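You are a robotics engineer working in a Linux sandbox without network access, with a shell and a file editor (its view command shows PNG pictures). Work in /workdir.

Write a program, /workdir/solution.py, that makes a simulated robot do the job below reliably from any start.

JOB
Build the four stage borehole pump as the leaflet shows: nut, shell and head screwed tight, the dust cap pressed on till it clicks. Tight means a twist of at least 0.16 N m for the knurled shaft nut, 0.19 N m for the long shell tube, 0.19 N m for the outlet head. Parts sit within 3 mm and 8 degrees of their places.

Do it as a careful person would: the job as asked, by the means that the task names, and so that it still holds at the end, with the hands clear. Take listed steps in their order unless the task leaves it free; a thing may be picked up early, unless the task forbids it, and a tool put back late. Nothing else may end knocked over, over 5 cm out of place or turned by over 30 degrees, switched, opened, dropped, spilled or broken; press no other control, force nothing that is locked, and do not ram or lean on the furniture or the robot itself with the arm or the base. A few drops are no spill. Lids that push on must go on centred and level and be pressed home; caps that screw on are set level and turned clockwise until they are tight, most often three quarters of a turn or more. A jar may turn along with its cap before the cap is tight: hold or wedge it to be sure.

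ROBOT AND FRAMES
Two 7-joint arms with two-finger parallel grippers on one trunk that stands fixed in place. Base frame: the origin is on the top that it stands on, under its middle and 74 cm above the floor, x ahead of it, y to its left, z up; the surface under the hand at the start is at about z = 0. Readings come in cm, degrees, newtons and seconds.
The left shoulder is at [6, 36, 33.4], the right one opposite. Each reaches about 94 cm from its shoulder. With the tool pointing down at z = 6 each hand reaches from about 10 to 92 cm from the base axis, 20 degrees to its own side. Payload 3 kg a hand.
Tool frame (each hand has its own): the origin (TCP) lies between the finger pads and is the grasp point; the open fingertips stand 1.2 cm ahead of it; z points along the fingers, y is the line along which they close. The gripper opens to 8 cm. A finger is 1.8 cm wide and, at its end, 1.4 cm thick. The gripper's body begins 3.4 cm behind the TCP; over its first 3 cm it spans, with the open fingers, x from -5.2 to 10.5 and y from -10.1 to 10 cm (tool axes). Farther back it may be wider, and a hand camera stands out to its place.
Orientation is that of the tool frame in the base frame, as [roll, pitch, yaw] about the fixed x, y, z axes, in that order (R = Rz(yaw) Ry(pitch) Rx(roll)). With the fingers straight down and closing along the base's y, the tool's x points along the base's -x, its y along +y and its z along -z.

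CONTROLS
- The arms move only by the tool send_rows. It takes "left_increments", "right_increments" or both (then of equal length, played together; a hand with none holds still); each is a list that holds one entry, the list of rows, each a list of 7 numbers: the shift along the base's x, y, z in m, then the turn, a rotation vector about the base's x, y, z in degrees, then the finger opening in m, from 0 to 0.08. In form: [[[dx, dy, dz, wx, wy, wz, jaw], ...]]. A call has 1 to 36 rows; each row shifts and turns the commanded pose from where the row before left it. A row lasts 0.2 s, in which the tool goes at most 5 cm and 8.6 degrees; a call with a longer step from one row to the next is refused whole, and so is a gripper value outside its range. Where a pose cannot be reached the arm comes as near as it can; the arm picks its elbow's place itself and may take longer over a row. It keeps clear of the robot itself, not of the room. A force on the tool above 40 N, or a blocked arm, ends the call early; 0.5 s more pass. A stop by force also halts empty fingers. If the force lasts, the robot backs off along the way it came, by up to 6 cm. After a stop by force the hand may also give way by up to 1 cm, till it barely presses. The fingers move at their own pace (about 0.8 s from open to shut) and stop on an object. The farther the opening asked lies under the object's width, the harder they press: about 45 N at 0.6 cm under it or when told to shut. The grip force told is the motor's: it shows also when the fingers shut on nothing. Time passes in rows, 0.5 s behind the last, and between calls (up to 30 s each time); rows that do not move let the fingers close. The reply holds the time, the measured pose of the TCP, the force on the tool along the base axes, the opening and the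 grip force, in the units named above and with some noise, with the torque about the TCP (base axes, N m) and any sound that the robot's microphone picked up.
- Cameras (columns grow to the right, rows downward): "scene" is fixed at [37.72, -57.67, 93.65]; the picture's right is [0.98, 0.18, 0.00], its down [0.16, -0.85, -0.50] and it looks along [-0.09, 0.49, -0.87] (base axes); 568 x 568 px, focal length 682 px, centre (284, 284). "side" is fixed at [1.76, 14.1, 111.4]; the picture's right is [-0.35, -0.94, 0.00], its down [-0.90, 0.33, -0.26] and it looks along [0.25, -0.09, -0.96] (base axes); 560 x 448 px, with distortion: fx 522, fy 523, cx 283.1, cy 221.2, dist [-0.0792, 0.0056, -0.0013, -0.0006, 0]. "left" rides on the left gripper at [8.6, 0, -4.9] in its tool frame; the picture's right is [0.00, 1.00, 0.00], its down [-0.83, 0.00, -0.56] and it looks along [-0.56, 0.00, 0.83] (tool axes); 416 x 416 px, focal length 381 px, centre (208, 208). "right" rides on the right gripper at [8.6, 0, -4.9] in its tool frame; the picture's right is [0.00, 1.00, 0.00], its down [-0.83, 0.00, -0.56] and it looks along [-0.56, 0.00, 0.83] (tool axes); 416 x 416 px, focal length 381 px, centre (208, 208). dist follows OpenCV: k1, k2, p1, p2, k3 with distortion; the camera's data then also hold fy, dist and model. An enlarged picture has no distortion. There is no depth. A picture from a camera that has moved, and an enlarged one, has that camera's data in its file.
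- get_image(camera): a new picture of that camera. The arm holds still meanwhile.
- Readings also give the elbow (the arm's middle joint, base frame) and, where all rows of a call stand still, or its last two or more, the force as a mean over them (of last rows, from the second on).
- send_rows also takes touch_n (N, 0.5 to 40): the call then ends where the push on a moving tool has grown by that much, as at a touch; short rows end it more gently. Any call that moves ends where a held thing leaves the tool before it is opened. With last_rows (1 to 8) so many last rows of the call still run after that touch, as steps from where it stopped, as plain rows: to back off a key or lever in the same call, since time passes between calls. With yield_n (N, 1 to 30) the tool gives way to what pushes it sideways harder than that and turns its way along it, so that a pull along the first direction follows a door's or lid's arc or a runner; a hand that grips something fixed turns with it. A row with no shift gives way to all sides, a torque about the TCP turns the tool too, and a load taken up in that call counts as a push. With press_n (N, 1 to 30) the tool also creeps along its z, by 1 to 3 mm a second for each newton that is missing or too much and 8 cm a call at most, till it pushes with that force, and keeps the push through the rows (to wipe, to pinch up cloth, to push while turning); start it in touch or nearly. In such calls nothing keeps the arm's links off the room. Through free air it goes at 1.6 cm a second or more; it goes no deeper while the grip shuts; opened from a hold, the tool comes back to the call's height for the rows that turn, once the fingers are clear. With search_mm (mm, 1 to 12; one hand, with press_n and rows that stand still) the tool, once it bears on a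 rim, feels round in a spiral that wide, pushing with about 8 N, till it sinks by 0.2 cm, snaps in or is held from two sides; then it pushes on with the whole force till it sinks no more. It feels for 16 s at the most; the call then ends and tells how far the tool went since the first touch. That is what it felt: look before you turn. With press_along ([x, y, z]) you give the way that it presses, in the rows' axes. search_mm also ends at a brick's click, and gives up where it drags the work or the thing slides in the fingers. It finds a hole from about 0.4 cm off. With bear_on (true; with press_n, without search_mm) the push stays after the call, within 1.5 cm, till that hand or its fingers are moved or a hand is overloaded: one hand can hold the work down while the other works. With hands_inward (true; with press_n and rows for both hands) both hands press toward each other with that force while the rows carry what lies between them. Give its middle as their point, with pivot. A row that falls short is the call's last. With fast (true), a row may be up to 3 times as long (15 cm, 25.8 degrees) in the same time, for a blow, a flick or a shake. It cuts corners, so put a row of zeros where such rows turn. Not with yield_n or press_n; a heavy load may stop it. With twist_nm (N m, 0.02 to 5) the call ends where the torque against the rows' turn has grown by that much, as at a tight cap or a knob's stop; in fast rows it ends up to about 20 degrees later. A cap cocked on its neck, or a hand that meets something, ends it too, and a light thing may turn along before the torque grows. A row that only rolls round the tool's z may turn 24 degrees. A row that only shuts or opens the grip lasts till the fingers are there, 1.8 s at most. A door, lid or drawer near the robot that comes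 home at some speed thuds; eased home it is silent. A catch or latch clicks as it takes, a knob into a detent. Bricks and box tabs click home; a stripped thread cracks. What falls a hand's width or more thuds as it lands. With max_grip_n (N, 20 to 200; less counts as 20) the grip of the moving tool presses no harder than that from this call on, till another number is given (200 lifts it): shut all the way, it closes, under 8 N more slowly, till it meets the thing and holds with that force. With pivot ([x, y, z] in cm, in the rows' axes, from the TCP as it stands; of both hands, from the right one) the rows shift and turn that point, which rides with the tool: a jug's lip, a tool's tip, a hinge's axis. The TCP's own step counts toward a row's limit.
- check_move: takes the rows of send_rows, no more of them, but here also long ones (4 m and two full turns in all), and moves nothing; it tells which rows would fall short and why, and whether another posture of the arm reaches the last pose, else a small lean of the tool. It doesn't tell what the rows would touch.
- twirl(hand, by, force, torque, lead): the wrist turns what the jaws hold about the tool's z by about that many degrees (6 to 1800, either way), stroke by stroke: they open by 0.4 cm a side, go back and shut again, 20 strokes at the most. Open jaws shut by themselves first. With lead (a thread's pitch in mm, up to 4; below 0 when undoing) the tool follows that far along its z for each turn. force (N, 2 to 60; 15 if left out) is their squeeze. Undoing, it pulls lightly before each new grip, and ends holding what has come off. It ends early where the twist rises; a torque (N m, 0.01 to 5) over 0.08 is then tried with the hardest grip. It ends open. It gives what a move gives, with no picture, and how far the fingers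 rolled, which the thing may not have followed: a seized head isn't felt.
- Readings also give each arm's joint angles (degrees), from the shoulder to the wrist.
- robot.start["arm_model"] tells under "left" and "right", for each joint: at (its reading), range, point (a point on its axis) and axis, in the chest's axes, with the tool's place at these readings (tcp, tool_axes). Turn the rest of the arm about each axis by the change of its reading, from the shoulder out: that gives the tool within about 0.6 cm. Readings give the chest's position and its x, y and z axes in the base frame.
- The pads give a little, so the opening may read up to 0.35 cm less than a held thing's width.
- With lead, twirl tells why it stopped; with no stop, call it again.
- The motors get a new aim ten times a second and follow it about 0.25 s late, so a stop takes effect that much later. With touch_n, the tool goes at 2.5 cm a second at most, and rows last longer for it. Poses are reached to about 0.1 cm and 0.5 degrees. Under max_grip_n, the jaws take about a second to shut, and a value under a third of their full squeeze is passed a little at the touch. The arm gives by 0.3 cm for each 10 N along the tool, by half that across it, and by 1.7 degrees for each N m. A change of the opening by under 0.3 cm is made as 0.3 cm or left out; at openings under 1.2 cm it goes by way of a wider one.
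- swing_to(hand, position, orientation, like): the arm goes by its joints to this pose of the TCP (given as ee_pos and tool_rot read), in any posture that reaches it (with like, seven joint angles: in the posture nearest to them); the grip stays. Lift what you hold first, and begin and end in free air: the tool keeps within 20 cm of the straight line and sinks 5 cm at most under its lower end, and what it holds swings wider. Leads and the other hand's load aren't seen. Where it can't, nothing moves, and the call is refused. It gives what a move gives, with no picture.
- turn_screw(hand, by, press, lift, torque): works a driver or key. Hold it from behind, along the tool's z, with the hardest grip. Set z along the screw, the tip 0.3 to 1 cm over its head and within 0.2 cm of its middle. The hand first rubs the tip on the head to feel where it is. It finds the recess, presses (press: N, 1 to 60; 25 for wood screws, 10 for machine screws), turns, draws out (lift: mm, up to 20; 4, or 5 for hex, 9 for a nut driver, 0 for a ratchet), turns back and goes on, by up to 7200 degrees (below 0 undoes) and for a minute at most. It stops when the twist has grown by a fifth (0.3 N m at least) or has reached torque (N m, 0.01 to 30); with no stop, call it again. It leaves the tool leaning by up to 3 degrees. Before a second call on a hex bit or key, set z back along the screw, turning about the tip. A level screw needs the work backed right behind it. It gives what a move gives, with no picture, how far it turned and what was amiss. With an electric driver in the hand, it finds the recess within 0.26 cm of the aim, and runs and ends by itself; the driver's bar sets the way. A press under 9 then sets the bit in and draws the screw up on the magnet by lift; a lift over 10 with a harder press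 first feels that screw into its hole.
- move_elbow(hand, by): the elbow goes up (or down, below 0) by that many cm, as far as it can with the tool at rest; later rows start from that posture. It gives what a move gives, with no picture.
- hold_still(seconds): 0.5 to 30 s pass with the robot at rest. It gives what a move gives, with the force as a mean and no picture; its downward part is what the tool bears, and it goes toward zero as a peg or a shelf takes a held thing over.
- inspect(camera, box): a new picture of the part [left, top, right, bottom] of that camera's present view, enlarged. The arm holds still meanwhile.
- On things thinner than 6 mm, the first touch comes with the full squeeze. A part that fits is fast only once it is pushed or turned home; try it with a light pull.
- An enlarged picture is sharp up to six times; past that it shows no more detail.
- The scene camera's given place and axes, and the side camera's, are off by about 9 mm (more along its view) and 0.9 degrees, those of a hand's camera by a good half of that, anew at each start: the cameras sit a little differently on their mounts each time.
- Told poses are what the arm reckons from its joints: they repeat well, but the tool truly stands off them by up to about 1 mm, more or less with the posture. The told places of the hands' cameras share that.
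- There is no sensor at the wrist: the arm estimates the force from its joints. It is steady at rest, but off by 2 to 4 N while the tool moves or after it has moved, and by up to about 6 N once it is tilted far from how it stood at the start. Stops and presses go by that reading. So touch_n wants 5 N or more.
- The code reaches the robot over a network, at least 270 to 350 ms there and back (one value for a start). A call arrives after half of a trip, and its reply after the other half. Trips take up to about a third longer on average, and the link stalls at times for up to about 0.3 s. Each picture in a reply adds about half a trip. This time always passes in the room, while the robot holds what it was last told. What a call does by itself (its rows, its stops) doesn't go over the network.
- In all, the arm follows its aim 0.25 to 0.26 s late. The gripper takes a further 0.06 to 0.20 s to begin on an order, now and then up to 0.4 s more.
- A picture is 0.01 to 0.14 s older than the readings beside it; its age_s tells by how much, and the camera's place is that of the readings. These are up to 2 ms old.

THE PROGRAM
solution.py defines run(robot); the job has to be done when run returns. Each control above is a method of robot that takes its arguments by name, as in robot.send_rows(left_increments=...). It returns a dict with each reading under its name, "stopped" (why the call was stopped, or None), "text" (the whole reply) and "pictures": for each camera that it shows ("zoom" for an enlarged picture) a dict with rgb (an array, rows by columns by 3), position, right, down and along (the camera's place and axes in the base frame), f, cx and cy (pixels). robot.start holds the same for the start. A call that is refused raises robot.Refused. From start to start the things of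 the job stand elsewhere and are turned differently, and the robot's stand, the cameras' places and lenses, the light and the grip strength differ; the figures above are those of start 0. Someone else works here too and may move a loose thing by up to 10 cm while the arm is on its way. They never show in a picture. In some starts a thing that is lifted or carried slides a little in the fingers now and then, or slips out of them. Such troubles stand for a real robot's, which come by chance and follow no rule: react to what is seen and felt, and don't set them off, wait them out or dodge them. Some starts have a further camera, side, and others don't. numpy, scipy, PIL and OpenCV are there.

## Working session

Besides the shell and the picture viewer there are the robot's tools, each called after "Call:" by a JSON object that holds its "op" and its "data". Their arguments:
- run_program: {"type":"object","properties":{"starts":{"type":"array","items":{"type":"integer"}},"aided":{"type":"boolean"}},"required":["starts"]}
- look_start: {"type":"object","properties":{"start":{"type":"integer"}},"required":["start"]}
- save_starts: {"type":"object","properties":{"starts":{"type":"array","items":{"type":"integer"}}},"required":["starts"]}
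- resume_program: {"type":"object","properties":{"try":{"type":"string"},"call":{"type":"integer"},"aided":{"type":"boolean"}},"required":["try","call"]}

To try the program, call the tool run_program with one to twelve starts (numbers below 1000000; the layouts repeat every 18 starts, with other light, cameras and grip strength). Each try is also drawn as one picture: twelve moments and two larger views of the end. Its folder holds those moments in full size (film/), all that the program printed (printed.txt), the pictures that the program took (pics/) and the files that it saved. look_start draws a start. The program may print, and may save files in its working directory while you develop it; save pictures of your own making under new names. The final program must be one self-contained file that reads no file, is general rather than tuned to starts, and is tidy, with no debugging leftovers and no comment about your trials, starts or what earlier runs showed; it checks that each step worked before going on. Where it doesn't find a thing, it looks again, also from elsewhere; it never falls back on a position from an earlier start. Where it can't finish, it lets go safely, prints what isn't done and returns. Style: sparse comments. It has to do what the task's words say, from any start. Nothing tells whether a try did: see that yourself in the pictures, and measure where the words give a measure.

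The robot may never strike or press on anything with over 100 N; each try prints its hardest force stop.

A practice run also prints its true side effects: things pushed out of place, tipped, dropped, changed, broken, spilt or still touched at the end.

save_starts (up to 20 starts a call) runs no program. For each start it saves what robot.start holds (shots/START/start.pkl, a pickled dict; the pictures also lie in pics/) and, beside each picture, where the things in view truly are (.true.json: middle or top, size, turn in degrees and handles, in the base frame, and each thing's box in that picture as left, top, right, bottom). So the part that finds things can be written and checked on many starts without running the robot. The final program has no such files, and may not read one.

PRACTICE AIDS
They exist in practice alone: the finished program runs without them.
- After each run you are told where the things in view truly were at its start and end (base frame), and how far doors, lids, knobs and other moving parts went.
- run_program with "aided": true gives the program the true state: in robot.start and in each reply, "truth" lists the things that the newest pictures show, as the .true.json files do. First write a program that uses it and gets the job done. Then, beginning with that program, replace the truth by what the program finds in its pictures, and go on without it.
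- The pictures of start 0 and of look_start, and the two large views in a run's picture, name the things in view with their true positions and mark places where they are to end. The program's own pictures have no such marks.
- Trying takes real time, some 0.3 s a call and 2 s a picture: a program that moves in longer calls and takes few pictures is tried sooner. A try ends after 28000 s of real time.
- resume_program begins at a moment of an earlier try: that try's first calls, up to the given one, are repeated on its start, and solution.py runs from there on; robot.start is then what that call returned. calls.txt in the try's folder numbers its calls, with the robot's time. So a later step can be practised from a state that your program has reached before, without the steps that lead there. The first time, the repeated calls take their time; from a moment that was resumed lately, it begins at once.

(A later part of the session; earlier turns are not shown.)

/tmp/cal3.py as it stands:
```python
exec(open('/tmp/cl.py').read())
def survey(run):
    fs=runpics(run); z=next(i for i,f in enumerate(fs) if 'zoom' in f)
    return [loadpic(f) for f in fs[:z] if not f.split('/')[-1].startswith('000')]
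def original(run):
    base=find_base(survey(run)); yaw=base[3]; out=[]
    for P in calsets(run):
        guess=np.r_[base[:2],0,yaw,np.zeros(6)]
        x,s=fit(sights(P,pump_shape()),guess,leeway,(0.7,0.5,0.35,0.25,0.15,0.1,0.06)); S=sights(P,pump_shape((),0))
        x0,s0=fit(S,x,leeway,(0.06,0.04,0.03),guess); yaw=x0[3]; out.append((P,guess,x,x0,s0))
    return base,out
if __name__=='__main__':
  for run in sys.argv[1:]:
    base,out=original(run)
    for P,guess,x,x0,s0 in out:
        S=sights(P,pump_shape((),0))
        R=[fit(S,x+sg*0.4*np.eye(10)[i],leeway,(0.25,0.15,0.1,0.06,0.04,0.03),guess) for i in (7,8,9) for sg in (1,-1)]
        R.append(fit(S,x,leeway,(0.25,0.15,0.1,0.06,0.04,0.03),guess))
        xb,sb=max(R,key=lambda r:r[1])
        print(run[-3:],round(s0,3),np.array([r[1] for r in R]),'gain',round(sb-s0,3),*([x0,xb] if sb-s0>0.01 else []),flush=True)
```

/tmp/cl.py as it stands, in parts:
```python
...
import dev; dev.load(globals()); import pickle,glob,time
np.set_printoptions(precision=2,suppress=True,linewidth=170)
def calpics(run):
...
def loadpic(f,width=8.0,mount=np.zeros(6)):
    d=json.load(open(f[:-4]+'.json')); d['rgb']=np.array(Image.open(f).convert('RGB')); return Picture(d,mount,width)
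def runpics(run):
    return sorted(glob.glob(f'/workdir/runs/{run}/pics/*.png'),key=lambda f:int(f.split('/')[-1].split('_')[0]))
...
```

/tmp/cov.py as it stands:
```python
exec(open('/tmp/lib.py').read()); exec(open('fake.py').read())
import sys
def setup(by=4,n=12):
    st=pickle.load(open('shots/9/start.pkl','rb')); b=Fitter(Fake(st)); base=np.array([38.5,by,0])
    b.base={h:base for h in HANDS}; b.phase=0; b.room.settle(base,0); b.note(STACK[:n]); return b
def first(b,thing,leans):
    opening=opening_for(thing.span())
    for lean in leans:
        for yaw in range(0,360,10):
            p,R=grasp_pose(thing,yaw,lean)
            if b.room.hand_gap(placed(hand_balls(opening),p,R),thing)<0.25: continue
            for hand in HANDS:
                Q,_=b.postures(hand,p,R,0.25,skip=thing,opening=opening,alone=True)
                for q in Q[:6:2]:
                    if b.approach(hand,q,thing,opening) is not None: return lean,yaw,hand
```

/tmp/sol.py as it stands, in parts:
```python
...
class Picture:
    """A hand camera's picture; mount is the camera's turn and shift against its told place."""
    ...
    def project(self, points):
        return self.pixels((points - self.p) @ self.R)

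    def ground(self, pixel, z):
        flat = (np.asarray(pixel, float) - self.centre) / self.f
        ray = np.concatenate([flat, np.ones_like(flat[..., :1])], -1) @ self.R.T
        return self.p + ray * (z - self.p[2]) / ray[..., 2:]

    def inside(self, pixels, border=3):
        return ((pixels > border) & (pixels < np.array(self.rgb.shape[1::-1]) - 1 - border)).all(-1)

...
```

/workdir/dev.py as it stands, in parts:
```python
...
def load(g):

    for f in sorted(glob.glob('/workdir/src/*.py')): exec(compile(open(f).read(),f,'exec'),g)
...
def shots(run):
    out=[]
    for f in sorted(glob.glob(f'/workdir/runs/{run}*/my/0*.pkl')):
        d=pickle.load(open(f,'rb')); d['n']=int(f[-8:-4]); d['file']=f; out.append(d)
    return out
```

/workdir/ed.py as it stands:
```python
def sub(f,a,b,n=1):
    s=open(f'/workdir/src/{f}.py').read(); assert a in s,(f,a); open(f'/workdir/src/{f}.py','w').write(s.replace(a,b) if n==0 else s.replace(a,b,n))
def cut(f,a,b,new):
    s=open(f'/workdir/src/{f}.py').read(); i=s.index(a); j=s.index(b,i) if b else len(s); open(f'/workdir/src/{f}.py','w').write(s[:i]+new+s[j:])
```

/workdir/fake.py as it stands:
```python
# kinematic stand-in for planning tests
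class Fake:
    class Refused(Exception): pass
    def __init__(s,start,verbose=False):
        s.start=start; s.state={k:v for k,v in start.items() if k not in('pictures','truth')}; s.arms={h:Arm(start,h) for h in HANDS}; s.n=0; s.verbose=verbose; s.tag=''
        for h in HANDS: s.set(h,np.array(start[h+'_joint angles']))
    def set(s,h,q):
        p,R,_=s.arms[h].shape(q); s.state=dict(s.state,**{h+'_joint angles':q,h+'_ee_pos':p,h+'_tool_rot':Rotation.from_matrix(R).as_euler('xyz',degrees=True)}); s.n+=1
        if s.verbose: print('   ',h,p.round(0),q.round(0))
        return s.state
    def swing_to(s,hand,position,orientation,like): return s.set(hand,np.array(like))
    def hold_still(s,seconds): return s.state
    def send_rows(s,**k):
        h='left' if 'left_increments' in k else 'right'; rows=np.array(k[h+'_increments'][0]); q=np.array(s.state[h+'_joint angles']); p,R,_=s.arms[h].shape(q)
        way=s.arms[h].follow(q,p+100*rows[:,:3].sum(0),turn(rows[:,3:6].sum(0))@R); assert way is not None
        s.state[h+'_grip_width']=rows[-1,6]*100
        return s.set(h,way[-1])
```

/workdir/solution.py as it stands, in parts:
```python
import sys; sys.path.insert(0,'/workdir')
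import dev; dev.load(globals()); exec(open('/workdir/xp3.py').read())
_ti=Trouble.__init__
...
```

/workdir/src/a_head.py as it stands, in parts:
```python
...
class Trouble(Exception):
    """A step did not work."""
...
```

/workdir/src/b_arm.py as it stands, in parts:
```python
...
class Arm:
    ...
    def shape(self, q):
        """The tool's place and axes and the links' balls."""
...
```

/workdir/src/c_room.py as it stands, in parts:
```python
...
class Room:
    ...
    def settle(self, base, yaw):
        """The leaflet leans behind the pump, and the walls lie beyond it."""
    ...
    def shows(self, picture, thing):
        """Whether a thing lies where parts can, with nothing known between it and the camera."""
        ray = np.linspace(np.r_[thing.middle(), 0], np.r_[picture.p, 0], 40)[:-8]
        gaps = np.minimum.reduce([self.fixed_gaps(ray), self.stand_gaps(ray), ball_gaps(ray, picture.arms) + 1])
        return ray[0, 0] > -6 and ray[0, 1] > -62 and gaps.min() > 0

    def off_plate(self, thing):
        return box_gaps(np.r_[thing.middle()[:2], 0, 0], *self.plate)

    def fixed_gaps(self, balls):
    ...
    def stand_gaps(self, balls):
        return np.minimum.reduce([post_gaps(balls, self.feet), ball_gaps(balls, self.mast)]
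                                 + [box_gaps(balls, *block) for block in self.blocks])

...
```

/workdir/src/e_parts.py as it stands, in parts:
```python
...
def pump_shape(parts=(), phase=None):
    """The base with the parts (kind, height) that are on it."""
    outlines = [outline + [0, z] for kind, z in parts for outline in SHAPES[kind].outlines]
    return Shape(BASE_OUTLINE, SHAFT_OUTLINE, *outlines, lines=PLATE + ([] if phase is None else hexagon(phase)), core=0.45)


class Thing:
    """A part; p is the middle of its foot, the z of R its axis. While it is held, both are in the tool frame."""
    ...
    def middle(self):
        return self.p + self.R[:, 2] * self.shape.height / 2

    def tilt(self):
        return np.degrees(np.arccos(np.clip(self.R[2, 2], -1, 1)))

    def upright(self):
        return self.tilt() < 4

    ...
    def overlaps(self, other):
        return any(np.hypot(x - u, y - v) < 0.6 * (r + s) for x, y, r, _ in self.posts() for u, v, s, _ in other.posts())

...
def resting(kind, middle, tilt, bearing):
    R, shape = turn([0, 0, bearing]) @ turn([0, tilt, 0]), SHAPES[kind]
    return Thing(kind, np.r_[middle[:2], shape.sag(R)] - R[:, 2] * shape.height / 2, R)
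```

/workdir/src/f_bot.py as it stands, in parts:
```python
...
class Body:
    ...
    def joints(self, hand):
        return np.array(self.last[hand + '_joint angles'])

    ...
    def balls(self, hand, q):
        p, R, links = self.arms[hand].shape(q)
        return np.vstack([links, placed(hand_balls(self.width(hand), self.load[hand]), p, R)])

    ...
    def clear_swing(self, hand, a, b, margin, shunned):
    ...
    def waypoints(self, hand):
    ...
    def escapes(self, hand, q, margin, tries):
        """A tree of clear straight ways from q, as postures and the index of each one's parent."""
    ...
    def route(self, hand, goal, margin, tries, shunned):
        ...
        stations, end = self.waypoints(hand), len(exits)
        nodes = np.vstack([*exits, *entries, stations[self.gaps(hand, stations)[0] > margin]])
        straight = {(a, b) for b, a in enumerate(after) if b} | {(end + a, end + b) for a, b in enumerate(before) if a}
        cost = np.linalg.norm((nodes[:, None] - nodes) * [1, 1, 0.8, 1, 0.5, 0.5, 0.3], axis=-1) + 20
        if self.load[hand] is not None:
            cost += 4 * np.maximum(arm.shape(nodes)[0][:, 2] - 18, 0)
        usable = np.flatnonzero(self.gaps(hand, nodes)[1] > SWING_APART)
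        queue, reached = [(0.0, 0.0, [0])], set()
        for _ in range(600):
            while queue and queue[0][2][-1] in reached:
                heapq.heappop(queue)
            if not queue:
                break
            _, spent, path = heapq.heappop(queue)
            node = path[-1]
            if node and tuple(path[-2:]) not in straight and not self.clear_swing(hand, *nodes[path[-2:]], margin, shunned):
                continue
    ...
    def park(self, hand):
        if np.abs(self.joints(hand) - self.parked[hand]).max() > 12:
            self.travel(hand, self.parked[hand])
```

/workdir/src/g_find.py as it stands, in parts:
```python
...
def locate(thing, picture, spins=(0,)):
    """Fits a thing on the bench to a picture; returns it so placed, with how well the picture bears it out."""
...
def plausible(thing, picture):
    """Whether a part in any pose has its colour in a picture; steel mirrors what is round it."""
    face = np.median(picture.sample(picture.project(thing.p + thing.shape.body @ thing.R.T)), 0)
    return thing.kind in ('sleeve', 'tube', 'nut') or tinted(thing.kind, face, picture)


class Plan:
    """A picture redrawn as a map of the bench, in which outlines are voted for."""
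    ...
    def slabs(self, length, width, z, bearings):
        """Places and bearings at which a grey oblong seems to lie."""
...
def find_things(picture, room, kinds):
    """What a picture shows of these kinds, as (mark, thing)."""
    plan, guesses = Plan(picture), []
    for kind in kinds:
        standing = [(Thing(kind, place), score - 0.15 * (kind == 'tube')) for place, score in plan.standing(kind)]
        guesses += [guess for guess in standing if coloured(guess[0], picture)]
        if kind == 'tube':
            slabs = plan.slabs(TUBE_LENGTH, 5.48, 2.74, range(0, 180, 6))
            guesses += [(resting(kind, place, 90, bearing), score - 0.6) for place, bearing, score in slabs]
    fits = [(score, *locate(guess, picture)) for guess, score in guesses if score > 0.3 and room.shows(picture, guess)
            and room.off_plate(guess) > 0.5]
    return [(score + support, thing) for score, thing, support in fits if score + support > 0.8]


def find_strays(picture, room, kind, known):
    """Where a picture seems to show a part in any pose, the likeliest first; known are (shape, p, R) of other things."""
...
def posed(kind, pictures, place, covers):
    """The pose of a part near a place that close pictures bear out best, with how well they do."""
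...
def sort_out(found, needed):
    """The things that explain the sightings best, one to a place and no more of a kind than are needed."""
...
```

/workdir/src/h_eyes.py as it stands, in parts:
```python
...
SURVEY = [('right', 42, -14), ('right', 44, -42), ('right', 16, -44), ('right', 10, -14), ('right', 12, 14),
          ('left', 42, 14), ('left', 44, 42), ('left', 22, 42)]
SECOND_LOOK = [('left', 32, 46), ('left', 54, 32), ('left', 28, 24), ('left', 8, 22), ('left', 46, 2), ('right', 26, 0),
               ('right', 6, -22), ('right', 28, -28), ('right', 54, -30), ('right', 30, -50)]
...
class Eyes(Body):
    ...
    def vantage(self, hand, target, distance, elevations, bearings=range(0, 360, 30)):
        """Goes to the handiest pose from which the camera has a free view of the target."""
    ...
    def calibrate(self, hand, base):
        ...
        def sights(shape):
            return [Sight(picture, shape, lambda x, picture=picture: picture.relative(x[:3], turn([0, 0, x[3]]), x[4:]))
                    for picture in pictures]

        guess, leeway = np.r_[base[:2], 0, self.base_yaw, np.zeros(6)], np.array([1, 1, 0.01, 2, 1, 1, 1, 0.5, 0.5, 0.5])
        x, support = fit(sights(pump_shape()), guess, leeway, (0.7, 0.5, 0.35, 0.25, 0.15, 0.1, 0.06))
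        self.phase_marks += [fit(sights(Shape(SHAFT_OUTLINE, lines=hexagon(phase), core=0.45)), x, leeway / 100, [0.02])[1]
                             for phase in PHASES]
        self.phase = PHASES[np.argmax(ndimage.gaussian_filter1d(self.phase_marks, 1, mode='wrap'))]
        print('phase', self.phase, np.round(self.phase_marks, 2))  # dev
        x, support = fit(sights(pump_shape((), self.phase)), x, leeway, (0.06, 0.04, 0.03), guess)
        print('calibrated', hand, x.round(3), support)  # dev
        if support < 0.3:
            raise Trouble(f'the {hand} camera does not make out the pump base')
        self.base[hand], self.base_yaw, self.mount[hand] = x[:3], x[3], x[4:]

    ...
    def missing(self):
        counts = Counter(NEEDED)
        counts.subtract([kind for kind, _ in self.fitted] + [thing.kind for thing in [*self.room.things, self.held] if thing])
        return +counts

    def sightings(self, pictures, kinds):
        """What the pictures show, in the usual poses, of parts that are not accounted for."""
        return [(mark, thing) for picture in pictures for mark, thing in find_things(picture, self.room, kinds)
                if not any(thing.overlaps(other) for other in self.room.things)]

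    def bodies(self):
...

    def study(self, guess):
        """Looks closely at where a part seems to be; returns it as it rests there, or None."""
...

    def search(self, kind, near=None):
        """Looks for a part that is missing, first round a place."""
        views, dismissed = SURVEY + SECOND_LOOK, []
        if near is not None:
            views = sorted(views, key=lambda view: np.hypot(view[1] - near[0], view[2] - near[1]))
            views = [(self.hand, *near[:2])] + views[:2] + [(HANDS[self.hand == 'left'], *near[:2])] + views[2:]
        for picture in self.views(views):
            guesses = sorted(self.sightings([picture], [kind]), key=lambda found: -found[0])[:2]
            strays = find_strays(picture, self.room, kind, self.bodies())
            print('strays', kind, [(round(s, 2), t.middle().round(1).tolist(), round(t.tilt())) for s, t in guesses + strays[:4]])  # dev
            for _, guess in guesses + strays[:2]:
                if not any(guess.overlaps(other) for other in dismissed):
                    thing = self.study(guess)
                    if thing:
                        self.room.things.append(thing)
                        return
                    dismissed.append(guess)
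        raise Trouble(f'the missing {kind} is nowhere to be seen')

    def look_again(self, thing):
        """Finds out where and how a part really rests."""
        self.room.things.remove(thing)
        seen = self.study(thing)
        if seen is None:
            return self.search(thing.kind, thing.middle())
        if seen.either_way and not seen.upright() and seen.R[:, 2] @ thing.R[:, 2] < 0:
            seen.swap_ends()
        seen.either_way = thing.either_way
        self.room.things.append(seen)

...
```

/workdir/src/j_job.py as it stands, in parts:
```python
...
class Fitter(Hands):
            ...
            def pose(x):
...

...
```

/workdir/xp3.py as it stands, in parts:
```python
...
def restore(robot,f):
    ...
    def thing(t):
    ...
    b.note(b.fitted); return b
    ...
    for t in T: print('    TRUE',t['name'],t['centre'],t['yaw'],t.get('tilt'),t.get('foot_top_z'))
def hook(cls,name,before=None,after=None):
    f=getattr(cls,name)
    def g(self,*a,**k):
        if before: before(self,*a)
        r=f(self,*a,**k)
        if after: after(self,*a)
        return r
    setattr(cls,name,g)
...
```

```bash
cd /workdir; cat > /tmp/r243.py <<'E'
exec(open('/tmp/cl.py').read())
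exec(open('/workdir/xp3.py').read().split('def hook')[0].replace("np.set_printoptions","#"))
run='064_start243'
class R0: pass
r=R0(); r.start=pickle.load(open(f'/workdir/runs/{run}/my/start.pkl','rb'))
b=restore(r,f'/workdir/runs/{run}/my/state_0054.pk')
for d in dev.shots(run)[:8]:
    h=d['cam']; p=Picture(d['pic'],b.mount[h],8); p.hand=h; o=HANDS[h=='left']; b.last=d['r']
    p.arms=np.vstack([b.arms[h].shape(b.joints(h))[2][:21], b.balls(o,b.joints(o))])
    plan=Plan(p); sl=plan.slabs(TUBE_LENGTH,5.48,2.74,range(0,180,6))
    print(d['n'],h,[ (t['centre'],t['yaw']) for t in d['truth'] if 'tube' in t['name']])
    for place,bearing,score in sl[:2]:
        g=resting('tube',place,90,bearing); t,s=locate(g,p); print('    slab',place,bearing,round(score,2),round(s,2),t.middle(),b.room.shows(p,g),b.room.off_plate(g))
    print('    strays',[(round(float(s),2),t.middle().round(1).tolist(),round(t.tilt()),round(locate(t,p)[1],2)) for s,t in find_strays(p,b.room,'tube',b.bodies())[:3]])
E
python3 /tmp/r243.py
```

```text
4 right []
    slab [ 59.61 -14.78   0.  ] 174 1.02 0.42 [ 60.25 -14.75   2.74] False 20.276546120440884
    slab [ 55.77 -10.45   0.  ] 90 1.01 0.47 [ 55.84 -10.18   2.74] False 14.572009138232337
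    strays [(0.42, [55.7, -23.9, 2.7], 90, np.float64(0.44)), (0.27, [37.0, 0.8, 2.7], 90, np.float64(0.28)), (0.25, [36.0, -9.2, 2.7], 90, np.float64(0.39))]
7 right []
    slab [ 28.39 -21.64   0.  ] 174 0.57 0.26 [ 28.87 -21.53   2.74] True 20.52873601840513
    slab [ 32.06 -26.14   0.  ] 78 0.53 0.12 [ 31.98 -27.41   2.74] True 24.51683627908231
    strays [(0.38, [45.8, -52.4, 2.7], 90, np.float64(0.44)), (0.35, [40.3, -58.7, 2.7], 90, np.float64(0.44)), (0.29, [36.4, -44.8, 2.7], 90, np.float64(0.34))]
10 right []
    slab [ 14.45 -22.36   0.  ] 48 0.76 0.21 [ 15.15 -21.53   2.74] False 27.82371475282871
    slab [  8.78 -39.52   0.  ] 48 0.75 0.19 [  9.1  -39.18   2.74] False 44.97382818332092
    strays [(0.43, [6.0, -52.1, 2.7], 90, np.float64(0.51)), (0.41, [15.4, -47.9, 2.7], 90, np.float64(0.28)), (0.35, [5.8, -58.7, 2.7], 90, np.float64(0.49))]
13 right []
    slab [  1.67 -29.8    0.  ] 12 0.92 0.28 [  1.86 -29.85   2.74] False 42.14881424082025
    slab [-10.17 -11.47   0.  ] 90 0.82 0.35 [-10.33 -11.99   2.74] False 44.29845538128572
    strays [(0.31, [17.2, -27.4, 2.7], 90, np.float64(0.13)), (0.26, [0.1, -24.6, 2.7], 90, np.float64(0.26)), (0.25, [4.7, 7.4, 2.7], 90, np.float64(0.34))]
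16 right []
    slab [-9.99 19.88  0.  ] 90 1.09 0.35 [-10.2   21.15   2.74] False 44.261031197970354
    slab [-9.83 15.72  0.  ] 90 0.98 0.42 [-10.17  14.29   2.74] False 43.306654762479106
    strays [(0.32, [9.5, 5.8, 2.7], 90, np.float64(0.39)), (0.3, [-4.7, -10.2, 2.7], 90, np.float64(0.44)), (0.28, [34.6, 2.2, 2.7], 90, np.float64(0.75))]
21 left []
    slab [48.18 16.13  0.  ] 78 0.89 0.61 [48.42 17.35  2.74] True 7.763446305659596
    slab [48.68 18.3   0.  ] 78 0.89 0.61 [48.42 17.36  2.74] True 9.900628365362333
    strays [(0.5, [50.2, 17.6, 2.7], 90, np.float64(0.44)), (0.32, [37.3, 7.3, 2.7], 90, np.float64(0.38)), (0.31, [51.9, -16.2, 2.7], 90, np.float64(0.32))]
24 left []
    slab [37.82 65.86  0.  ] 0 0.96 0.29 [38.68 65.92  2.74] False 56.37341683070272
    slab [47.99 19.69  0.  ] 78 0.79 0.42 [47.78 18.92  2.74] True 10.899988840133078
    strays [(0.45, [47.6, 17.6, 2.7], 90, np.float64(0.72)), (0.39, [38.7, 21.4, 2.7], 90, np.float64(0.2)), (0.34, [41.1, 39.7, 6.7], 0, np.float64(0.21))]
28 left []
    slab [27.29 66.17  0.  ] 0 0.95 0.28 [26.52 65.94  2.74] False 56.96890325964888
    slab [ 8.13 32.33  0.  ] 42 0.83 0.16 [ 8.2  32.55  2.74] False 33.79514450528414
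    strays [(0.4, [0.4, 51.1, 2.7], 90, np.float64(0.4)), (0.32, [19.6, 60.0, 2.7], 90, np.float64(0.41)), (0.28, [19.0, 31.2, 2.7], 90, np.float64(0.16))]
```

```bash
cd /workdir; cat > /tmp/st.py <<'E'
import glob,re,ast,numpy as np
rows=[]
for f in sorted(glob.glob('runs/0[3-6]*/my/log.txt')):
    L=open(f).read().splitlines(); cur=None
    for i,l in enumerate(L):
        if l.startswith('strays'):
            kind=l.split()[1]; s=re.sub(r'np\.float\d+\(([^)]*)\)',r'\1',l[l.index('['):])
            try: cur=ast.literal_eval(s)
            except Exception: cur=None
        elif l.startswith('studied') and cur:
            m=np.array(l[l.index('[')+1:l.index(']')].split(),float); sup=float(l.split('low')[1].split()[1]); ok=sup>=0.4 and 'True' in l
            near=[c for c in cur if np.linalg.norm(np.array(c[1])[:2]-m[:2])<4]
            if near and l.split()[1]==kind: rows.append((kind,max(c[0] for c in near),ok))
            if ok: cur=None
for k in sorted({r[0] for r in rows}):
    print(k,'true',sorted(r[1] for r in rows if r[0]==k and r[2]),'\n    false',sorted((r[1] for r in rows if r[0]==k and not r[2]),reverse=True)[:12],sum(r[0]==k and not r[2] for r in rows))
E
python3 /tmp/st.py; cat /tmp/sim.py
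```

```text
bearing true [1.28] 
    false [] 0
bowl true [1.17, 1.25] 
    false [] 0
cap true [1.52, 1.59] 
    false [] 0
diffuser true [1.14, 1.15, 1.16, 1.17, 1.21, 1.24, 1.28, 1.28, 1.29, 1.29, 1.29, 1.29, 1.29, 1.3, 1.3, 1.31, 1.31, 1.31] 
    false [] 0
head true [0.26, 1.18] 
    false [0.26] 1
impeller true [0.21, 0.29, 0.71, 0.97, 0.98, 1.02, 1.04, 1.04, 1.04, 1.05] 
    false [0.33, 0.22, 0.19] 3
nut true [1.39] 
    false [] 0
sleeve true [0.56, 0.62, 1.5] 
    false [0.59] 1
tube true [1.06, 1.08, 1.21] 
    false [0.45, 0.4, 0.4, 0.37, 0.37, 0.33, 0.32, 0.32, 0.31, 0.3, 0.3, 0.29] 14
valve true [0.23, 0.27, 0.35] 
    false [] 0
exec(open('/tmp/cov.py').read())
import time
D=pickle.load(open('keep/things.pkl','rb'))
def leans_for(kind,seat):
    if kind in('nut','tube','head','valve','cap'): return LEVEL
    return STEEP if kind == 'impeller' or seat > 13 else DEEP if seat < 11.5 else dict.fromkeys(STEEP, 3.0) | DEEP
def layout(L,n=0):
    base,T=D[L]; b=setup(base[1],n); b.base_yaw=base[3]; b.room.settle(base[:3],base[3]); b.note(STACK[:n]); b.room.things=[Thing(*t) for t in T]; return b
ALL=STACK+[('nut',17.05),('tube',5.9),('head',18.5),('valve',19.3),('cap',22.2)]
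def sim(L):
    b=layout(L); t0=time.time(); notes=[]
    for n,(kind,seat) in enumerate(ALL):
        b.note(ALL[:n]); wanted=[t for t in b.room.things if t.kind==kind]
        leans=leans_for(kind,seat); c=b.choose(wanted,{l:x+REGRASP for l,x in STEEP.items()}|leans); tag='regrasp '*bool(c and c[0].upright() and c[1].lean not in leans)
        if not c:
            notes.append(f'NONE {kind} {[t.middle()[:2].round(1).tolist() for t in wanted]}'); b.room.things.remove(wanted[0]); continue
        t,g=c
        if g[0]>3 or tag: notes.append(f'{tag}{kind} {t.middle()[:2].round().tolist()} c{g[0]:.1f} {g[1][0]} y{g[2]:.0f} l{g[3]}')
        b.room.things.remove(t); b.hand=g[1]
    print(L,f'{time.time()-t0:.0f}s','; '.join(notes),flush=True)
```

```bash
cd /workdir; cat > /tmp/park.py <<'E'
exec(open('/tmp/cl.py').read())
exec(open('/workdir/xp3.py').read().split('def hook')[0].replace("np.set_printoptions","#")); exec(open('/workdir/fake.py').read())
run='064_start243'
r=Fake(pickle.load(open(f'/workdir/runs/{run}/my/start.pkl','rb')),True)
b=restore(r,f'/workdir/runs/{run}/my/state_0054.pk'); r.state.update(stopped=None,text='')
d=pickle.load(open(f'/workdir/runs/{run}/my/0119.pkl','rb'))
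for h in HANDS: b.last=r.set(h,np.array(d['r'][h+'_joint angles'])); b.aim[h]=b.pose(h)
for margin,tries in ((2.0, 0), (2.0, 40), (0.7, 0), (0.7, 120)):
    t0=time.time(); n=[0]; cs=b.clear_swing
    route=b.route('right',b.parked['right'],margin,tries,[]); print(margin,tries,route and len(route),round(time.time()-t0,1))
    ex,_=b.escapes('right',b.joints('right'),margin,tries); print('   exits',len(ex))
st=b.waypoints('right'); print(len(st),[ (i) for i,q in enumerate(st) if b.clear_swing('right',b.joints('right'),q,2.0,[])])
E
python3 /tmp/park.py
```

```text
    left [46. 25. 42.] [  9. -27.   5. 132.   3.  74.  13.]
    right [ 65. -19.  39.] [12. 10.  4. 97. -1. 73. 17.]
    left [45. 36. 58.] [  1. -32.  -0. 115.  -0.  90. -20.]
    right [-13. -13.  24.] [122. -41.   7. 170.   9.  50. 102.]
2.0 0 None 0.9
   exits 1
2.0 40 None 1.4
   exits 1
0.7 0 None 1.2
   exits 2
0.7 120 None 4.3
   exits 105
198 [90, 91, 92, 93, 94, 95, 96]
```

```bash
cd /workdir; cat /tmp/seq.py; for s in 242 250 253; do echo $s; grep -vE '^[0-9]+ [0-9.]+ s [a-z_]+$' runs/062_start$s/calls.txt | head -5; cat runs/062_start$s/printed.txt | head; ls runs/062_start$s/film; done
```

```text
import glob,json,sys,numpy as np
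run=sys.argv[1]; lo=int(sys.argv[2]); hi=int(sys.argv[3])
L=[l.split() for l in open(f'runs/{run}/calls.txt')]; L=[l for l in L if l[0].isdigit()]
P=[f for f in sorted(glob.glob(f'runs/{run}/pics/*.json'),key=lambda f:int(f.split('/')[-1].split('_')[0])) if f.split('/')[-1].split('_')[0]!='000' and not f.endswith('true.json')]
k=0; out=[]; t0=0
for n,t,_,name in L:
    s=''
    if name in('inspect','get_image'):
        d=json.load(open(P[k])); p=np.array(d['position']); s=f"<{P[k].split('/')[-1][:-5]} {p.round().astype(int).tolist()}>".replace(', ',','); k+=1
    if lo<=int(n)<=hi and name!='hold_still': out.append(f"{n}{s}" if s else {'send_rows':'r','swing_to':f'{n}S','twirl':f'{n}TW','check_move':'c'}[name])
print(' '.join(out), len(P),k)
242
Heard: thud.
The bowl slipped out on the way.
The tube has to be reversed.
The cap did not stay in the fingers.
Heard: snap.
The pump is built.
00_0s.png
01_58s.png
02_142s.png
03_232s.png
04_367s.png
05_563s.png
06_858s.png
07_1057s.png
08_1380s.png
09_1794s.png
10_2468s.png
11_2988s.png
250
Something is in the way to the sleeve.
The sleeve is not where it was seen.
Heard: snap.
The pump is built.
00_0s.png
01_58s.png
02_90s.png
03_172s.png
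04_308s.png
05_483s.png
06_672s.png
07_932s.png
08_1148s.png
09_1447s.png
10_1728s.png
11_2053s.png
253
The tube has to be reversed.
The tube did not stay in the fingers.
The tube has to be reversed.
The valve slipped out on the way.
Heard: snap.
The pump is built.
00_0s.png
01_50s.png
02_145s.png
03_235s.png
04_371s.png
05_720s.png
06_887s.png
07_1285s.png
08_1654s.png
09_2184s.png
10_3102s.png
11_3424s.png
```

```bash
cd /workdir; cat > /tmp/r248b.py <<'E'
exec(open('/tmp/cl.py').read())
exec(open('/workdir/xp3.py').read().split('def hook')[0].replace("np.set_printoptions","#"))
run='062_start248'
class R0: pass
r=R0(); r.start=pickle.load(open(f'/workdir/runs/064_start248/my/start.pkl','rb'))
b=restore(r,f'/workdir/runs/064_start248/my/state_0239.pk')
M={'left':np.array([0.37,-1.04,0.88,0.06,-0.38,0.06]),'right':b.mount['right']}
b.room.things=[t for t in b.room.things if np.linalg.norm(t.p[:2]-[22.9,-2])>1]
hand='left'; tgt=np.array([22.9,-2,0.9]); Z=[]
for f in runpics(run):
    n=int(f.split('/')[-1].split('_')[0])
    if not 280<n<800: continue
    if 'zoom' not in f:
        hand=f.split('_')[-1][:-4]; p=loadpic(f,mount=M[hand]); p.arms=np.array([[0,0,200,1.]])
        if p.inside(p.project(tgt),12): print(n,hand,'shows',b.room.shows(p,Thing('impeller',tgt*[1,1,0])),[(round(m,2),t.p.round(1).tolist()) for m,t in b.sightings([p],['impeller'])])
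        continue
    p=loadpic(f,mount=M[hand])
    if np.linalg.norm(p.ground(p.centre,0.9)-tgt)<3:
        Z.append(p)
        if len(Z)==2 or n==288:
            import io,contextlib
            with contextlib.redirect_stdout(io.StringIO()): th,s=posed('impeller',Z,tgt,[])
            print('    zoom',n,hand,th.middle(),round(th.tilt()),round(s,2),[plausible(th,p) for p in Z]); Z=[]
E
python3 /tmp/r248b.py
```

```text
    zoom 288 left [23.13 -2.04  1.34] 1 0.67 [True]
    zoom 295 left [22.88 -2.08  1.11] 2 0.35 [True, True]
298 left shows True [(np.float64(0.87), [23.0, -1.8, -0.0])]
    zoom 305 left [22.88 -2.09  1.1 ] 3 0.33 [True, True]
319 right shows True []
322 right shows True [(np.float64(0.97), [23.1, -2.0, 0.0])]
336 right shows True [(np.float64(1.02), [23.1, -2.0, -0.0])]
348 right shows True [(np.float64(0.86), [23.1, -2.1, 0.0])]
360 right shows True [(np.float64(0.97), [23.1, -2.0, 0.0])]
364 left shows True [(np.float64(1.02), [22.7, -2.0, 0.0])]
375 left shows True []
388 right shows True []
558 left shows True [(np.float64(1.02), [22.7, -2.0, -0.0])]
    zoom 564 left [23.   -1.91  1.13] 1 0.38 [True, True]
572 right shows True [(np.float64(0.93), [23.1, -2.0, 0.0])]
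584 left shows True [(np.float64(1.05), [22.8, -2.0, 0.0])]
594 right shows True [(np.float64(1.01), [23.0, -2.0, -0.0])]
597 right shows True []
654 right shows True [(np.float64(1.05), [23.1, -2.0, 0.0])]
670 right shows True [(np.float64(0.88), [23.1, -2.1, 0.0])]
680 right shows True []
```

```bash
cd /workdir; cat > /tmp/e.py <<'E'
from ed import *
sub('src/h_eyes.py',"""        x, support = fit(sights(pump_shape((), self.phase)), x, leeway, (0.06, 0.04, 0.03), guess)
""","""        nudges = [np.zeros(10), *(0.4 * np.eye(10)[7:]), *(-0.4 * np.eye(10)[7:])]
        x, support = max((fit(sights(pump_shape((), self.phase)), x + nudge, leeway, (0.25, 0.15, 0.1, 0.06, 0.04, 0.03), guess)
                          for nudge in nudges), key=lambda result: result[1])
""")
sub('src/g_find.py',"""    fits = [(score, *locate(guess, picture)) for guess, score in guesses if score > 0.3 and room.shows(picture, guess)
            and room.off_plate(guess) > 0.5]
""","""    fits = [(score, *locate(guess, picture)) for guess, score in guesses if score > (0.3 if guess.upright() else 0.15)
            and room.shows(picture, guess) and room.off_plate(guess) > 0.5]
""")
sub('src/f_bot.py',"for _ in range(600):","for _ in range(3000):")
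s=open('src/h_eyes.py').read()
a=s.index('    def search(self'); b=s.index('    def look_again')
s=s[:a]+'''    def search(self, kind, near=None):
        """Looks for a part that is missing, first round a place; faint signs of it elsewhere are followed up last."""
        views, faint, dismissed = SURVEY + SECOND_LOOK, [], {hand: [] for hand in HANDS}

        def confirmed(guess):
            if any(guess.overlaps(other) for other in dismissed[self.hand]):
                return False
            thing = self.study(guess)
            dismissed[self.hand].append(guess)
            self.room.things += [thing] if thing else []
            return thing is not None

        if near is not None:
            views = sorted(views, key=lambda view: np.hypot(view[1] - near[0], view[2] - near[1]))
            views = [(self.hand, *near[:2])] + views[:2] + [(HANDS[self.hand == 'left'], *near[:2])] + views[2:]
        for picture in self.views(views):
            guesses = sorted(self.sightings([picture], [kind]), key=lambda found: -found[0])[:2]
            strays = find_strays(picture, self.room, kind, self.bodies())
            print('strays', kind, [(round(s, 2), t.middle().round(1).tolist(), round(t.tilt())) for s, t in guesses + strays[:4]])  # dev
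            for score, guess in guesses + strays[:2]:
                if score < 0.5 and (near is None or np.hypot(*(guess.middle() - near)[:2]) > 25):
                    faint.append((score, guess))
                elif confirmed(guess):
                    return
        if not any(confirmed(guess) for _, guess in sorted(faint, key=lambda found: -found[0])):
            raise Trouble(f'the missing {kind} is nowhere to be seen')

'''+s[b:]
open('src/h_eyes.py','w').write(s)
E
python3 - < /tmp/e.py; python3 /tmp/park.py | tail -9; grep -n 'self.search(' src/*.py; sed -n 1,269p src/j_job.py
```

```text
2.0 0 None 1.0
   exits 1
2.0 40 None 1.4
   exits 1
0.7 0 None 1.1
   exits 2
0.7 120 None 4.6
   exits 105
198 [90, 91, 92, 93, 94, 95, 96]
src/h_eyes.py:185:            return self.search(thing.kind, thing.middle())
src/h_eyes.py:208:            self.search(next(iter(self.missing())))
src/i_hands.py:234:                self.search(kind)
src/i_hands.py:407:            return self.search(thing.kind, self.give_up())
src/i_hands.py:430:            return self.search(thing.kind, self.give_up())
src/j_job.py:121:                self.search(kind, self.give_up())
src/j_job.py:218:        self.search(kind, self.base[self.hand])
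src/j_job.py:361:            self.search(next(iter(self.missing())))
# ---------------------------------------------------------------- the job

STACK = ([('sleeve', 3.0)] + [(kind, SEAT + rise + STAGE * stage) for stage in range(4)
                              for kind, rise in (('bowl', 0), ('impeller', 0.5), ('diffuser', 1.4))] + [('bearing', SEAT + 4 * STAGE)])
# The height of the foot where the thread begins and where it ends, the pitch in mm, and the twist in N m to turn it with.
THREADS = {'nut': (17.8, 17.05, 1.25, 0.22), 'tube': (6.4, 5.9, 1.5, 0.3), 'head': (19.0, 18.5, 1.5, 0.3)}
CAP_SEAT, CAP_PUSHES = 22.2, (16, 23, 30)
ORDER = STACK + [(kind, thread[1]) for kind, thread in THREADS.items()] + [('valve', 19.3), ('cap', CAP_SEAT)]


class Fitter(Hands):
    def __init__(self, robot):
        super().__init__(robot)
        self.axis = self.yaw = None
        self.reversals = 0

    def note(self, fitted):
        self.fitted = fitted
        self.pump = pump_shape(fitted, self.phase)
        x, y, _ = self.base[self.hand]
        self.room.pump = self.room.pump[:2] + [(x, y, SHAPES[kind].radius + 0.1, z + SHAPES[kind].height) for kind, z in fitted[-3:]]

    def pump_sight(self, picture, *covers):
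        return sight(picture, self.pump, lambda x: (self.base[self.hand] + x[:3], turn([0, 0, self.base_yaw])), *covers)

    def on_axis(self, height):
        return self.pose_for(self.axis + height * UP, self.yaw)

    def height(self):
        """How high the held part's foot is."""
        p, R = self.pose(self.hand)
        return (p + R @ self.held.p - self.axis)[2]

    def align(self):
        """Looks at the held part and the pump, and holds the one just over the other; tells whether it was seen well."""
        hand, thing = self.hand, self.held
        picture = self.snap(hand)
        if not self.in_hand(picture):
            return False
        p, R = picture.tool
        edges = self.pump_sight(picture, (thing.shape, p + R @ thing.p, R @ thing.R))
        shift, support = fit([edges], np.zeros(3), [0.06, 0.06, 0.02], (0.12, 0.08, 0.05, 0.03))
        print('pump', shift.round(2), round(support, 2))  # dev
        self.axis = self.base[hand] + shift * (support > 0.25) + picture.drift
        p, R = self.on_axis(self.pump.height + 0.5)
        if self.line(hand, p, R):
            return False
        self.trim(hand, p, R)
        return True

    def sink(self, height, step=0.2):
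        """Lowers the held part's foot to a height; tells whether something stopped it."""
        hand = self.hand
        return self.line(hand, self.aim[hand][0] - (self.height() - height) * UP, step=step, touch_n=7)

    def rise(self, height):
        hand = self.hand
        return self.line(hand, self.aim[hand][0] + (height - self.height()) * UP, step=1.0, touch_n=15)

    def feel_down(self, goal, engaged):
        """Lowers the held part towards goal, working it past edges that it catches on above engaged."""
        hand, thing = self.hand, self.held
        twists, before = [5, -5, 11, -11, 18, -18, 26], np.inf
        for _ in range(11):
            self.sink(goal, 0.25)
            height = self.height()
            print('sunk', thing.kind, 'goal', round(goal, 2), 'at', round(height, 2), bool(self.last['stopped']))  # dev
            if height < engaged or not self.holds():
                break
            self.rise(height + 0.3)
            if thing.kind == 'impeller' and abs(height - HEX_TOP) < 0.4 and twists:
                p, R = self.on_axis(height + 0.3)
                about, foot = turn([0, 0, twists.pop(0)]), self.axis + (height + 0.3) * UP
                self.line(hand, foot + about @ (p - foot), about @ R)
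            elif height > before - 0.2:
                self.rows(hand, [np.zeros(6)] * 2, press_n=8, search_mm=3, press_along=[0, 0, -1])
                print('searched to', round(self.height(), 2))  # dev
                if self.height() < goal - 0.2:
                    self.rise(goal)
                if not engaged < self.height() < height - 0.2:
                    break
            before = height
        return self.holds() and self.height() < engaged

    def way_down(self, top, low):
        return self.way_to(lambda yaw: [self.pose_for(self.base[self.hand] + low * UP, yaw)], top - low, True)

    def at_pump(self):
        return np.hypot(*(self.pose(self.hand)[0] - self.base[self.hand])[:2]) < 7

    def threaded(self):
        """Whether the held part is on the pump's axis and under its top."""
        p, R = self.pose(self.hand)
        x, y, z = p + R @ self.held.p - self.base[self.hand]
        return np.hypot(x, y) < 0.9 and z < self.pump.height

    def insert(self, kind, leans, depths):
        """Fetches a part and lowers it into the pump; depths() gives the height to go for and that which has to be passed.
        Tells whether the part is still in hand there."""
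        for _ in range(7):
            self.fetch(kind, leans)
            top = self.pump.height + 2
            way = self.way_down(top, depths()[0])
            if way and self.carry(way[2]):
                self.axis, self.yaw = self.base[self.hand], way[1]
                for _ in range(2):
                    if not self.align():
                        break
                    if self.feel_down(*depths()):
                        return True
                    if not self.holds():
                        break
                    self.rise(top)
            if self.holds():
                self.set_down()
            elif self.at_pump():
                print(f'The {kind} slipped out at the pump.')
                self.withdraw()
                return False
            else:
                self.search(kind, self.give_up())
        raise Trouble(f'the {kind} does not go in')

    def withdraw(self):
        hand, height = self.hand, self.height()
        top = max(self.pump.height, height + self.held.shape.height)
        self.let_go(opening_for(self.span) - 0.6)
        self.line(hand, self.aim[hand][0] + (top + 2 - height) * UP)

    def measure(self, kind, low, high):
        """Looks from two sides for a part on the pump with its foot between two heights.
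        Returns where the foot is from the base, the part's tilt and how well the pictures bear that out."""
        hand, shape = self.hand, SHAPES[kind]
        base, upright = self.base[hand], turn([0, 0, self.base_yaw + self.phase])
        self.room.pump.append((*base[:2], shape.radius + 0.1, high + shape.height))
        pictures = self.two_views(hand, base + (low + high + shape.height) / 2 * UP, max(17, self.pump.height - low + 13),
                                  (48, 56), max(5.5, (high - low + shape.height) / 2 + 2))

        def fitted(height):
            def pose(x):
                R = turn([x[6], x[7], 0]) @ upright @ turn([0, 0, x[8]])
                return base + height * UP + x[:3] + x[3:6] + (UP - R[:, 2]) * shape.height / 2, R

            own = [sight(picture, shape, pose, (self.pump, base, np.eye(3))) for picture in pictures]
            rest = [self.pump_sight(picture, (shape, *pose(np.zeros(9)))) for picture in pictures]
            x, _ = fit(own + rest, np.zeros(9), [0.06, 0.06, 0.03, 0.4, 0.4, 0.4, 6, 6, 8], (0.2, 0.12, 0.07, 0.04, 0.03))
            return height * UP + x[3:6], np.hypot(x[6], x[7]), np.concatenate([edges.support for edges in own] + [[0]]).mean()

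        foot, tilt, support = max(map(fitted, np.arange(low, high + 0.1, 0.5)), key=lambda result: result[2])
        print('measured', kind, (foot - low * UP).round(2), round(tilt, 1), round(support, 2))  # dev
        return foot, tilt, support

    def confirm(self, kind, seat):
        """Checks in pictures that a part sits in its place, and then counts it as fitted."""
        for _ in range(2):
            foot, tilt, support = self.measure(kind, seat, seat)
            if support > 0.42 and np.linalg.norm(foot - seat * UP) < 0.25 and tilt < 6:
                self.note(self.fitted + [(kind, seat)])
                return True
        print(f'The {kind} does not sit right.')
        return False

    def lowest(self, height):
        """How near to a height the held part's foot can be brought: the shaft's tip must not meet the hand."""
        for z in np.arange(SHAFT_TOP, height, -0.1):
            p, R = self.pose_for((z - 0.1) * UP, 0)
            if post_gaps(placed(HAND_BALLS, p, R), [(0, 0, 0.5, SHAFT_TOP)]).min() < 0.05:
                return z
        return height

    def reach_for(self, kind, height):
        """Lowers the open fingers round a part on the pump."""
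        hand, self.span = self.hand, GRIPS[kind][0]
        self.grip(hand, opening_for(self.span))
        for lean in (0, 45, 52):
            self.held = thing = Thing(kind, np.zeros(3))
            p, R = grasp_pose(thing, 0, lean)
            thing.p, thing.R = -p @ R, R.T
            low, top = self.lowest(height), max(self.pump.height, height + thing.shape.height) + 2
            way = self.way_down(top, low) if low < height + 0.9 else None
            if way:
                self.travel(hand, way[2])
                self.axis, self.yaw = self.base[hand], way[1]
                self.line(hand, *self.on_axis(top))
                self.sink(low, 0.4)
                return
        self.held = None
        raise Trouble(f'no way to take the {kind} off the pump')

    def lift_off(self):
        """Puts the part that the fingers are round back on the bench."""
        hand, kind = self.hand, self.held.kind
        self.grip(hand, 0, max_grip_n=200)
        if self.holds() and self.rise(self.pump.height + 2) and self.holds():
            raise Trouble(f'the {kind} sticks on the pump')
        if self.holds():
            self.note(self.fitted)
            self.load[hand] = self.held.balls()
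            self.set_down()
        else:
            self.withdraw()

    def reclaim(self, kind, seat, may_stay=False):
        """Gets a part that has gone amiss at the pump back among those on the bench, unless it is in its place and may stay."""
        for _ in range(3):
            foot, tilt, support = self.measure(kind, seat, self.pump.height + 0.5)
            if support < 0.38:
                break
            stays = may_stay and tilt < 6 and foot[2] < (THREADS[kind][0] - 0.15 if kind in THREADS else seat + 0.2)
            if stays and kind not in THREADS and self.confirm(kind, seat):
                return
            self.reach_for(kind, foot[2])
            if stays and kind in THREADS and self.tighten(kind):
                return
            self.lift_off()
            if not self.missing()[kind]:
                return
        self.search(kind, self.base[self.hand])
        self.note(self.fitted)

    def put_on(self, kind, leans, seat, depths):
        for _ in range(4):
            if self.insert(kind, leans, depths):
                self.withdraw()
            if not self.confirm(kind, seat):
                self.reclaim(kind, seat, True)
            if (kind, seat) in self.fitted:
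                return
        raise Trouble(f'the {kind} does not sit in its place')

    def thread_on(self, kind, seat):
        def depths():
            low = self.lowest(seat + (0.9 if kind == 'impeller' else 0.35))
            return low, max(low + 0.3, HEX_TOP - 0.7) if kind == 'impeller' else low + 0.3

        leans = STEEP if kind == 'impeller' or seat > 13 else DEEP if seat < 11.5 else dict.fromkeys(STEEP, 3.0) | DEEP
        self.put_on(kind, leans, seat, depths)

    def centre_hand(self):
        """Opens the fingers a little and puts the tool's own axis on the pump's."""
        hand, thing = self.hand, self.held
        p, R = self.pose(hand)
        self.aim[hand] = p, R
        self.grip(hand, self.span + 1.2)
        thing.p, thing.R = thing.p * [0, 0, 1], np.diag([-1.0, 1.0, -1.0])
        p, R = np.r_[self.axis[:2], p[2]], downward(yaw_of(R))
        self.line(hand, p, R)
        self.trim(hand, p, R)

    def withstands(self):
        """Whether the part bears a firm twist, which is read against the same turn with open fingers."""
        hand = self.hand

        def nudge():
            self.rows(hand, [np.r_[0, 0, 0, 0, 0, -1.0]] * 2)
            return self.twist(hand)

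        free, peak = [nudge(), nudge()], -np.inf
        self.grip(hand, 0, max_grip_n=200)
        for _ in range(6):
            peak = max(peak, nudge())
            if peak > np.mean(free) + 0.45:
                break
        self.grip(hand, self.span + 1.2)
        free += [self.twist(hand), nudge()]
        print('withstands', peak, free)  # dev
        return peak > np.mean(free) + 0.26

    def tighten(self, kind):Traceback (most recent call last):
  File "<stdin>", line 2, in <module>
  File "/workdir/ed.py", line 2, in sub
    s=open(f'/workdir/src/{f}.py').read(); assert a in s,(f,a); open(f'/workdir/src/{f}.py','w').write(s.replace(a,b) if n==0 else s.replace(a,b,n))
      ~~~~^^^^^^^^^^^^^^^^^^^^^^^^
FileNotFoundError: [Errno 2] No such file or directory: '/workdir/src/src/h_eyes.py.py'
```

```bash
cd /workdir; sed -i "s#sub('src/h_eyes.py'#sub('h_eyes'#; s#sub('src/g_find.py'#sub('g_find'#; s#sub('src/f_bot.py'#sub('f_bot'#" /tmp/e.py; python3 - < /tmp/e.py; diff -r keep/src_d src | grep -c '^[<>]'; python3 /tmp/park.py | tail -9
```

```text
38
2.0 0 None 0.9
   exits 1
2.0 40 None 1.5
   exits 1
0.7 0 None 1.1
   exits 2
0.7 120 3 4.4
   exits 105
198 [90, 91, 92, 93, 94, 95, 96]
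```

```bash
cd /workdir; cat > /tmp/surv.py <<'E'
exec(open('/tmp/cl.py').read()); exec(open('/workdir/fake.py').read())
exec(open('/tmp/cal3.py').read().split('\n',1)[1].split("if __name__")[0])
D=pickle.load(open('keep/things.pkl','rb'))
start=pickle.load(open('/workdir/runs/064_start243/my/start.pkl','rb'))
for run in sys.argv[1:]:
    n=int(run[-3:]); fs=runpics(run); z=next(i for i,f in enumerate(fs) if 'zoom' in f); fs=[f for f in fs[:z] if not f.split('/')[-1].startswith('000')]
    base,out=original(run); M={'left':out[0][3][4:],'right':out[1][3][4:]}
    if n==248: M['left']=np.array([0.55,-0.66,0.58,-0.22,-0.43,0.36])
    b=Fitter(Fake(start)); b.room.settle(out[1][3][:3],out[1][3][3]); P=[]
    for f in fs:
        p=loadpic(f,mount=M[f.split('_')[-1][:-4]]); p.arms=np.array([[0,0,200,1.]]); P.append(p)
    S=b.sightings(P,NEEDED); b.room.things=sort_out(S,NEEDED)
    T=[Thing(*t) for t in D[n%18][1]]
    wrong=[(t.kind,t.middle().round(1).tolist()) for t in b.room.things if min(np.linalg.norm(t.middle()-u.middle()) for u in T if u.kind==t.kind)>2.5]
    tube=next(u for u in T if u.kind=='tube'); tm=sorted([(round(m,2),bool(np.linalg.norm(t.middle()-tube.middle())<3)) for m,t in S if t.kind=='tube'],reverse=True)
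    print(n,dict(b.missing()),wrong,'tube true',max([float(m) for m,ok in tm if ok],default=None),'false',max([float(m) for m,ok in tm if not ok],default=None),flush=True)
E
(python3 /tmp/surv.py $(ls runs | grep -E '^0(62|58|59)_' | awk 'NR%2') > /tmp/c1.txt 2>&1 &  python3 /tmp/surv.py $(ls runs | grep -E '^0(62|58|59)_' | awk 'NR%2==0') > /tmp/c2.txt 2>&1; wait); cat /tmp/c1.txt /tmp/c2.txt | sort | cut -c1-170
```

```text
218 {} [] tube true 1.45 false None
219 {} [] tube true 1.18 false None
220 {} [] tube true 1.17 false None
221 {} [] tube true 1.28 false None
222 {} [] tube true 1.33 false None
223 {} [] tube true 1.06 false None
224 {} [] tube true 1.07 false None
225 {'tube': 1} [] tube true None false None
226 {} [] tube true 1.16 false None
227 {} [] tube true 1.2 false None
228 {} [] tube true 1.49 false None
229 {} [] tube true 1.42 false None
230 {} [] tube true 1.4 false None
231 {} [] tube true 1.36 false None
232 {} [] tube true 1.38 false None
233 {} [] tube true 1.34 false None
234 {} [] tube true 1.43 false None
235 {} [] tube true 1.39 false None
236 {} [] tube true 1.46 false None
237 {} [] tube true 1.25 false None
238 {} [] tube true 1.2 false None
239 {} [] tube true 1.43 false None
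240 {} [] tube true 1.39 false None
241 {} [] tube true 1.14 false None
242 {} [] tube true 1.06 false None
243 {} [] tube true 0.89 false None
244 {} [] tube true 1.16 false None
245 {} [] tube true 1.05 false None
246 {} [] tube true 1.46 false None
247 {} [] tube true 1.53 false None
248 {'impeller': 1} [] tube true 1.38 false None
249 {} [] tube true 1.52 false None
250 {} [] tube true 1.38 false None
251 {} [] tube true 1.4 false None
252 {} [] tube true 1.28 false None
253 {} [] tube true 1.39 false None
```

```bash
cd /workdir; cat > /tmp/park2.py <<'E'
exec(open('/tmp/cl.py').read())
exec(open('/workdir/xp3.py').read().split('def hook')[0].replace("np.set_printoptions","#")); exec(open('/workdir/fake.py').read())
import io,contextlib
run='064_start243'; hand=sys.argv[1]
r=Fake(pickle.load(open(f'/workdir/runs/{run}/my/start.pkl','rb')))
b=restore(r,f'/workdir/runs/{run}/my/state_0054.pk'); r.state.update(stopped=None,text='')
rng=np.random.default_rng(1); n=bad=nov=0; t00=time.time()
while time.time()-t00<420:
    for h in HANDS: b.last=r.set(h,b.parked[h]); b.aim[h]=b.pose(h)
    t=np.array([rng.uniform(-6,30) if n%2 else rng.uniform(-6,62),rng.uniform(-55,55),1.]); dist=rng.choice([22,31,43])
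    if b.room.stand_gaps(np.r_[t,0][None])[0]<1 or b.room.fixed_gaps(np.r_[t,0][None])[0]<0: continue
    try:
        with contextlib.redirect_stdout(io.StringIO()): b.vantage(hand,t,dist,(58,70,48,85),range(0,360,20))
    except Trouble as e:
        nov+=1
        if 'clear' in str(e): print('no way there',t.round(),dist,flush=True)
        continue
    n+=1; t0=time.time()
    try:
        with contextlib.redirect_stdout(io.StringIO()): b.park(hand)
    except Trouble: bad+=1; print('stuck',t.round(),dist,b.joints(hand).round(),round(time.time()-t0),flush=True)
print(hand,n,'stuck',bad,'no view',nov)
E
(python3 /tmp/park2.py left > /tmp/p1.txt 2>&1 & python3 /tmp/park2.py right > /tmp/p2.txt 2>&1; wait); cat /tmp/p1.txt /tmp/p2.txt | cut -c1-150 | tail -40
```

```text
no way there [-4. 15.  1.] 22
no way there [ 23. -42.   1.] 22
no way there [-1. 24.  1.] 31
left 279 stuck 0 no view 76
no way there [18. 49.  1.] 31
no way there [ -2. -14.   1.] 31
right 266 stuck 0 no view 65
```

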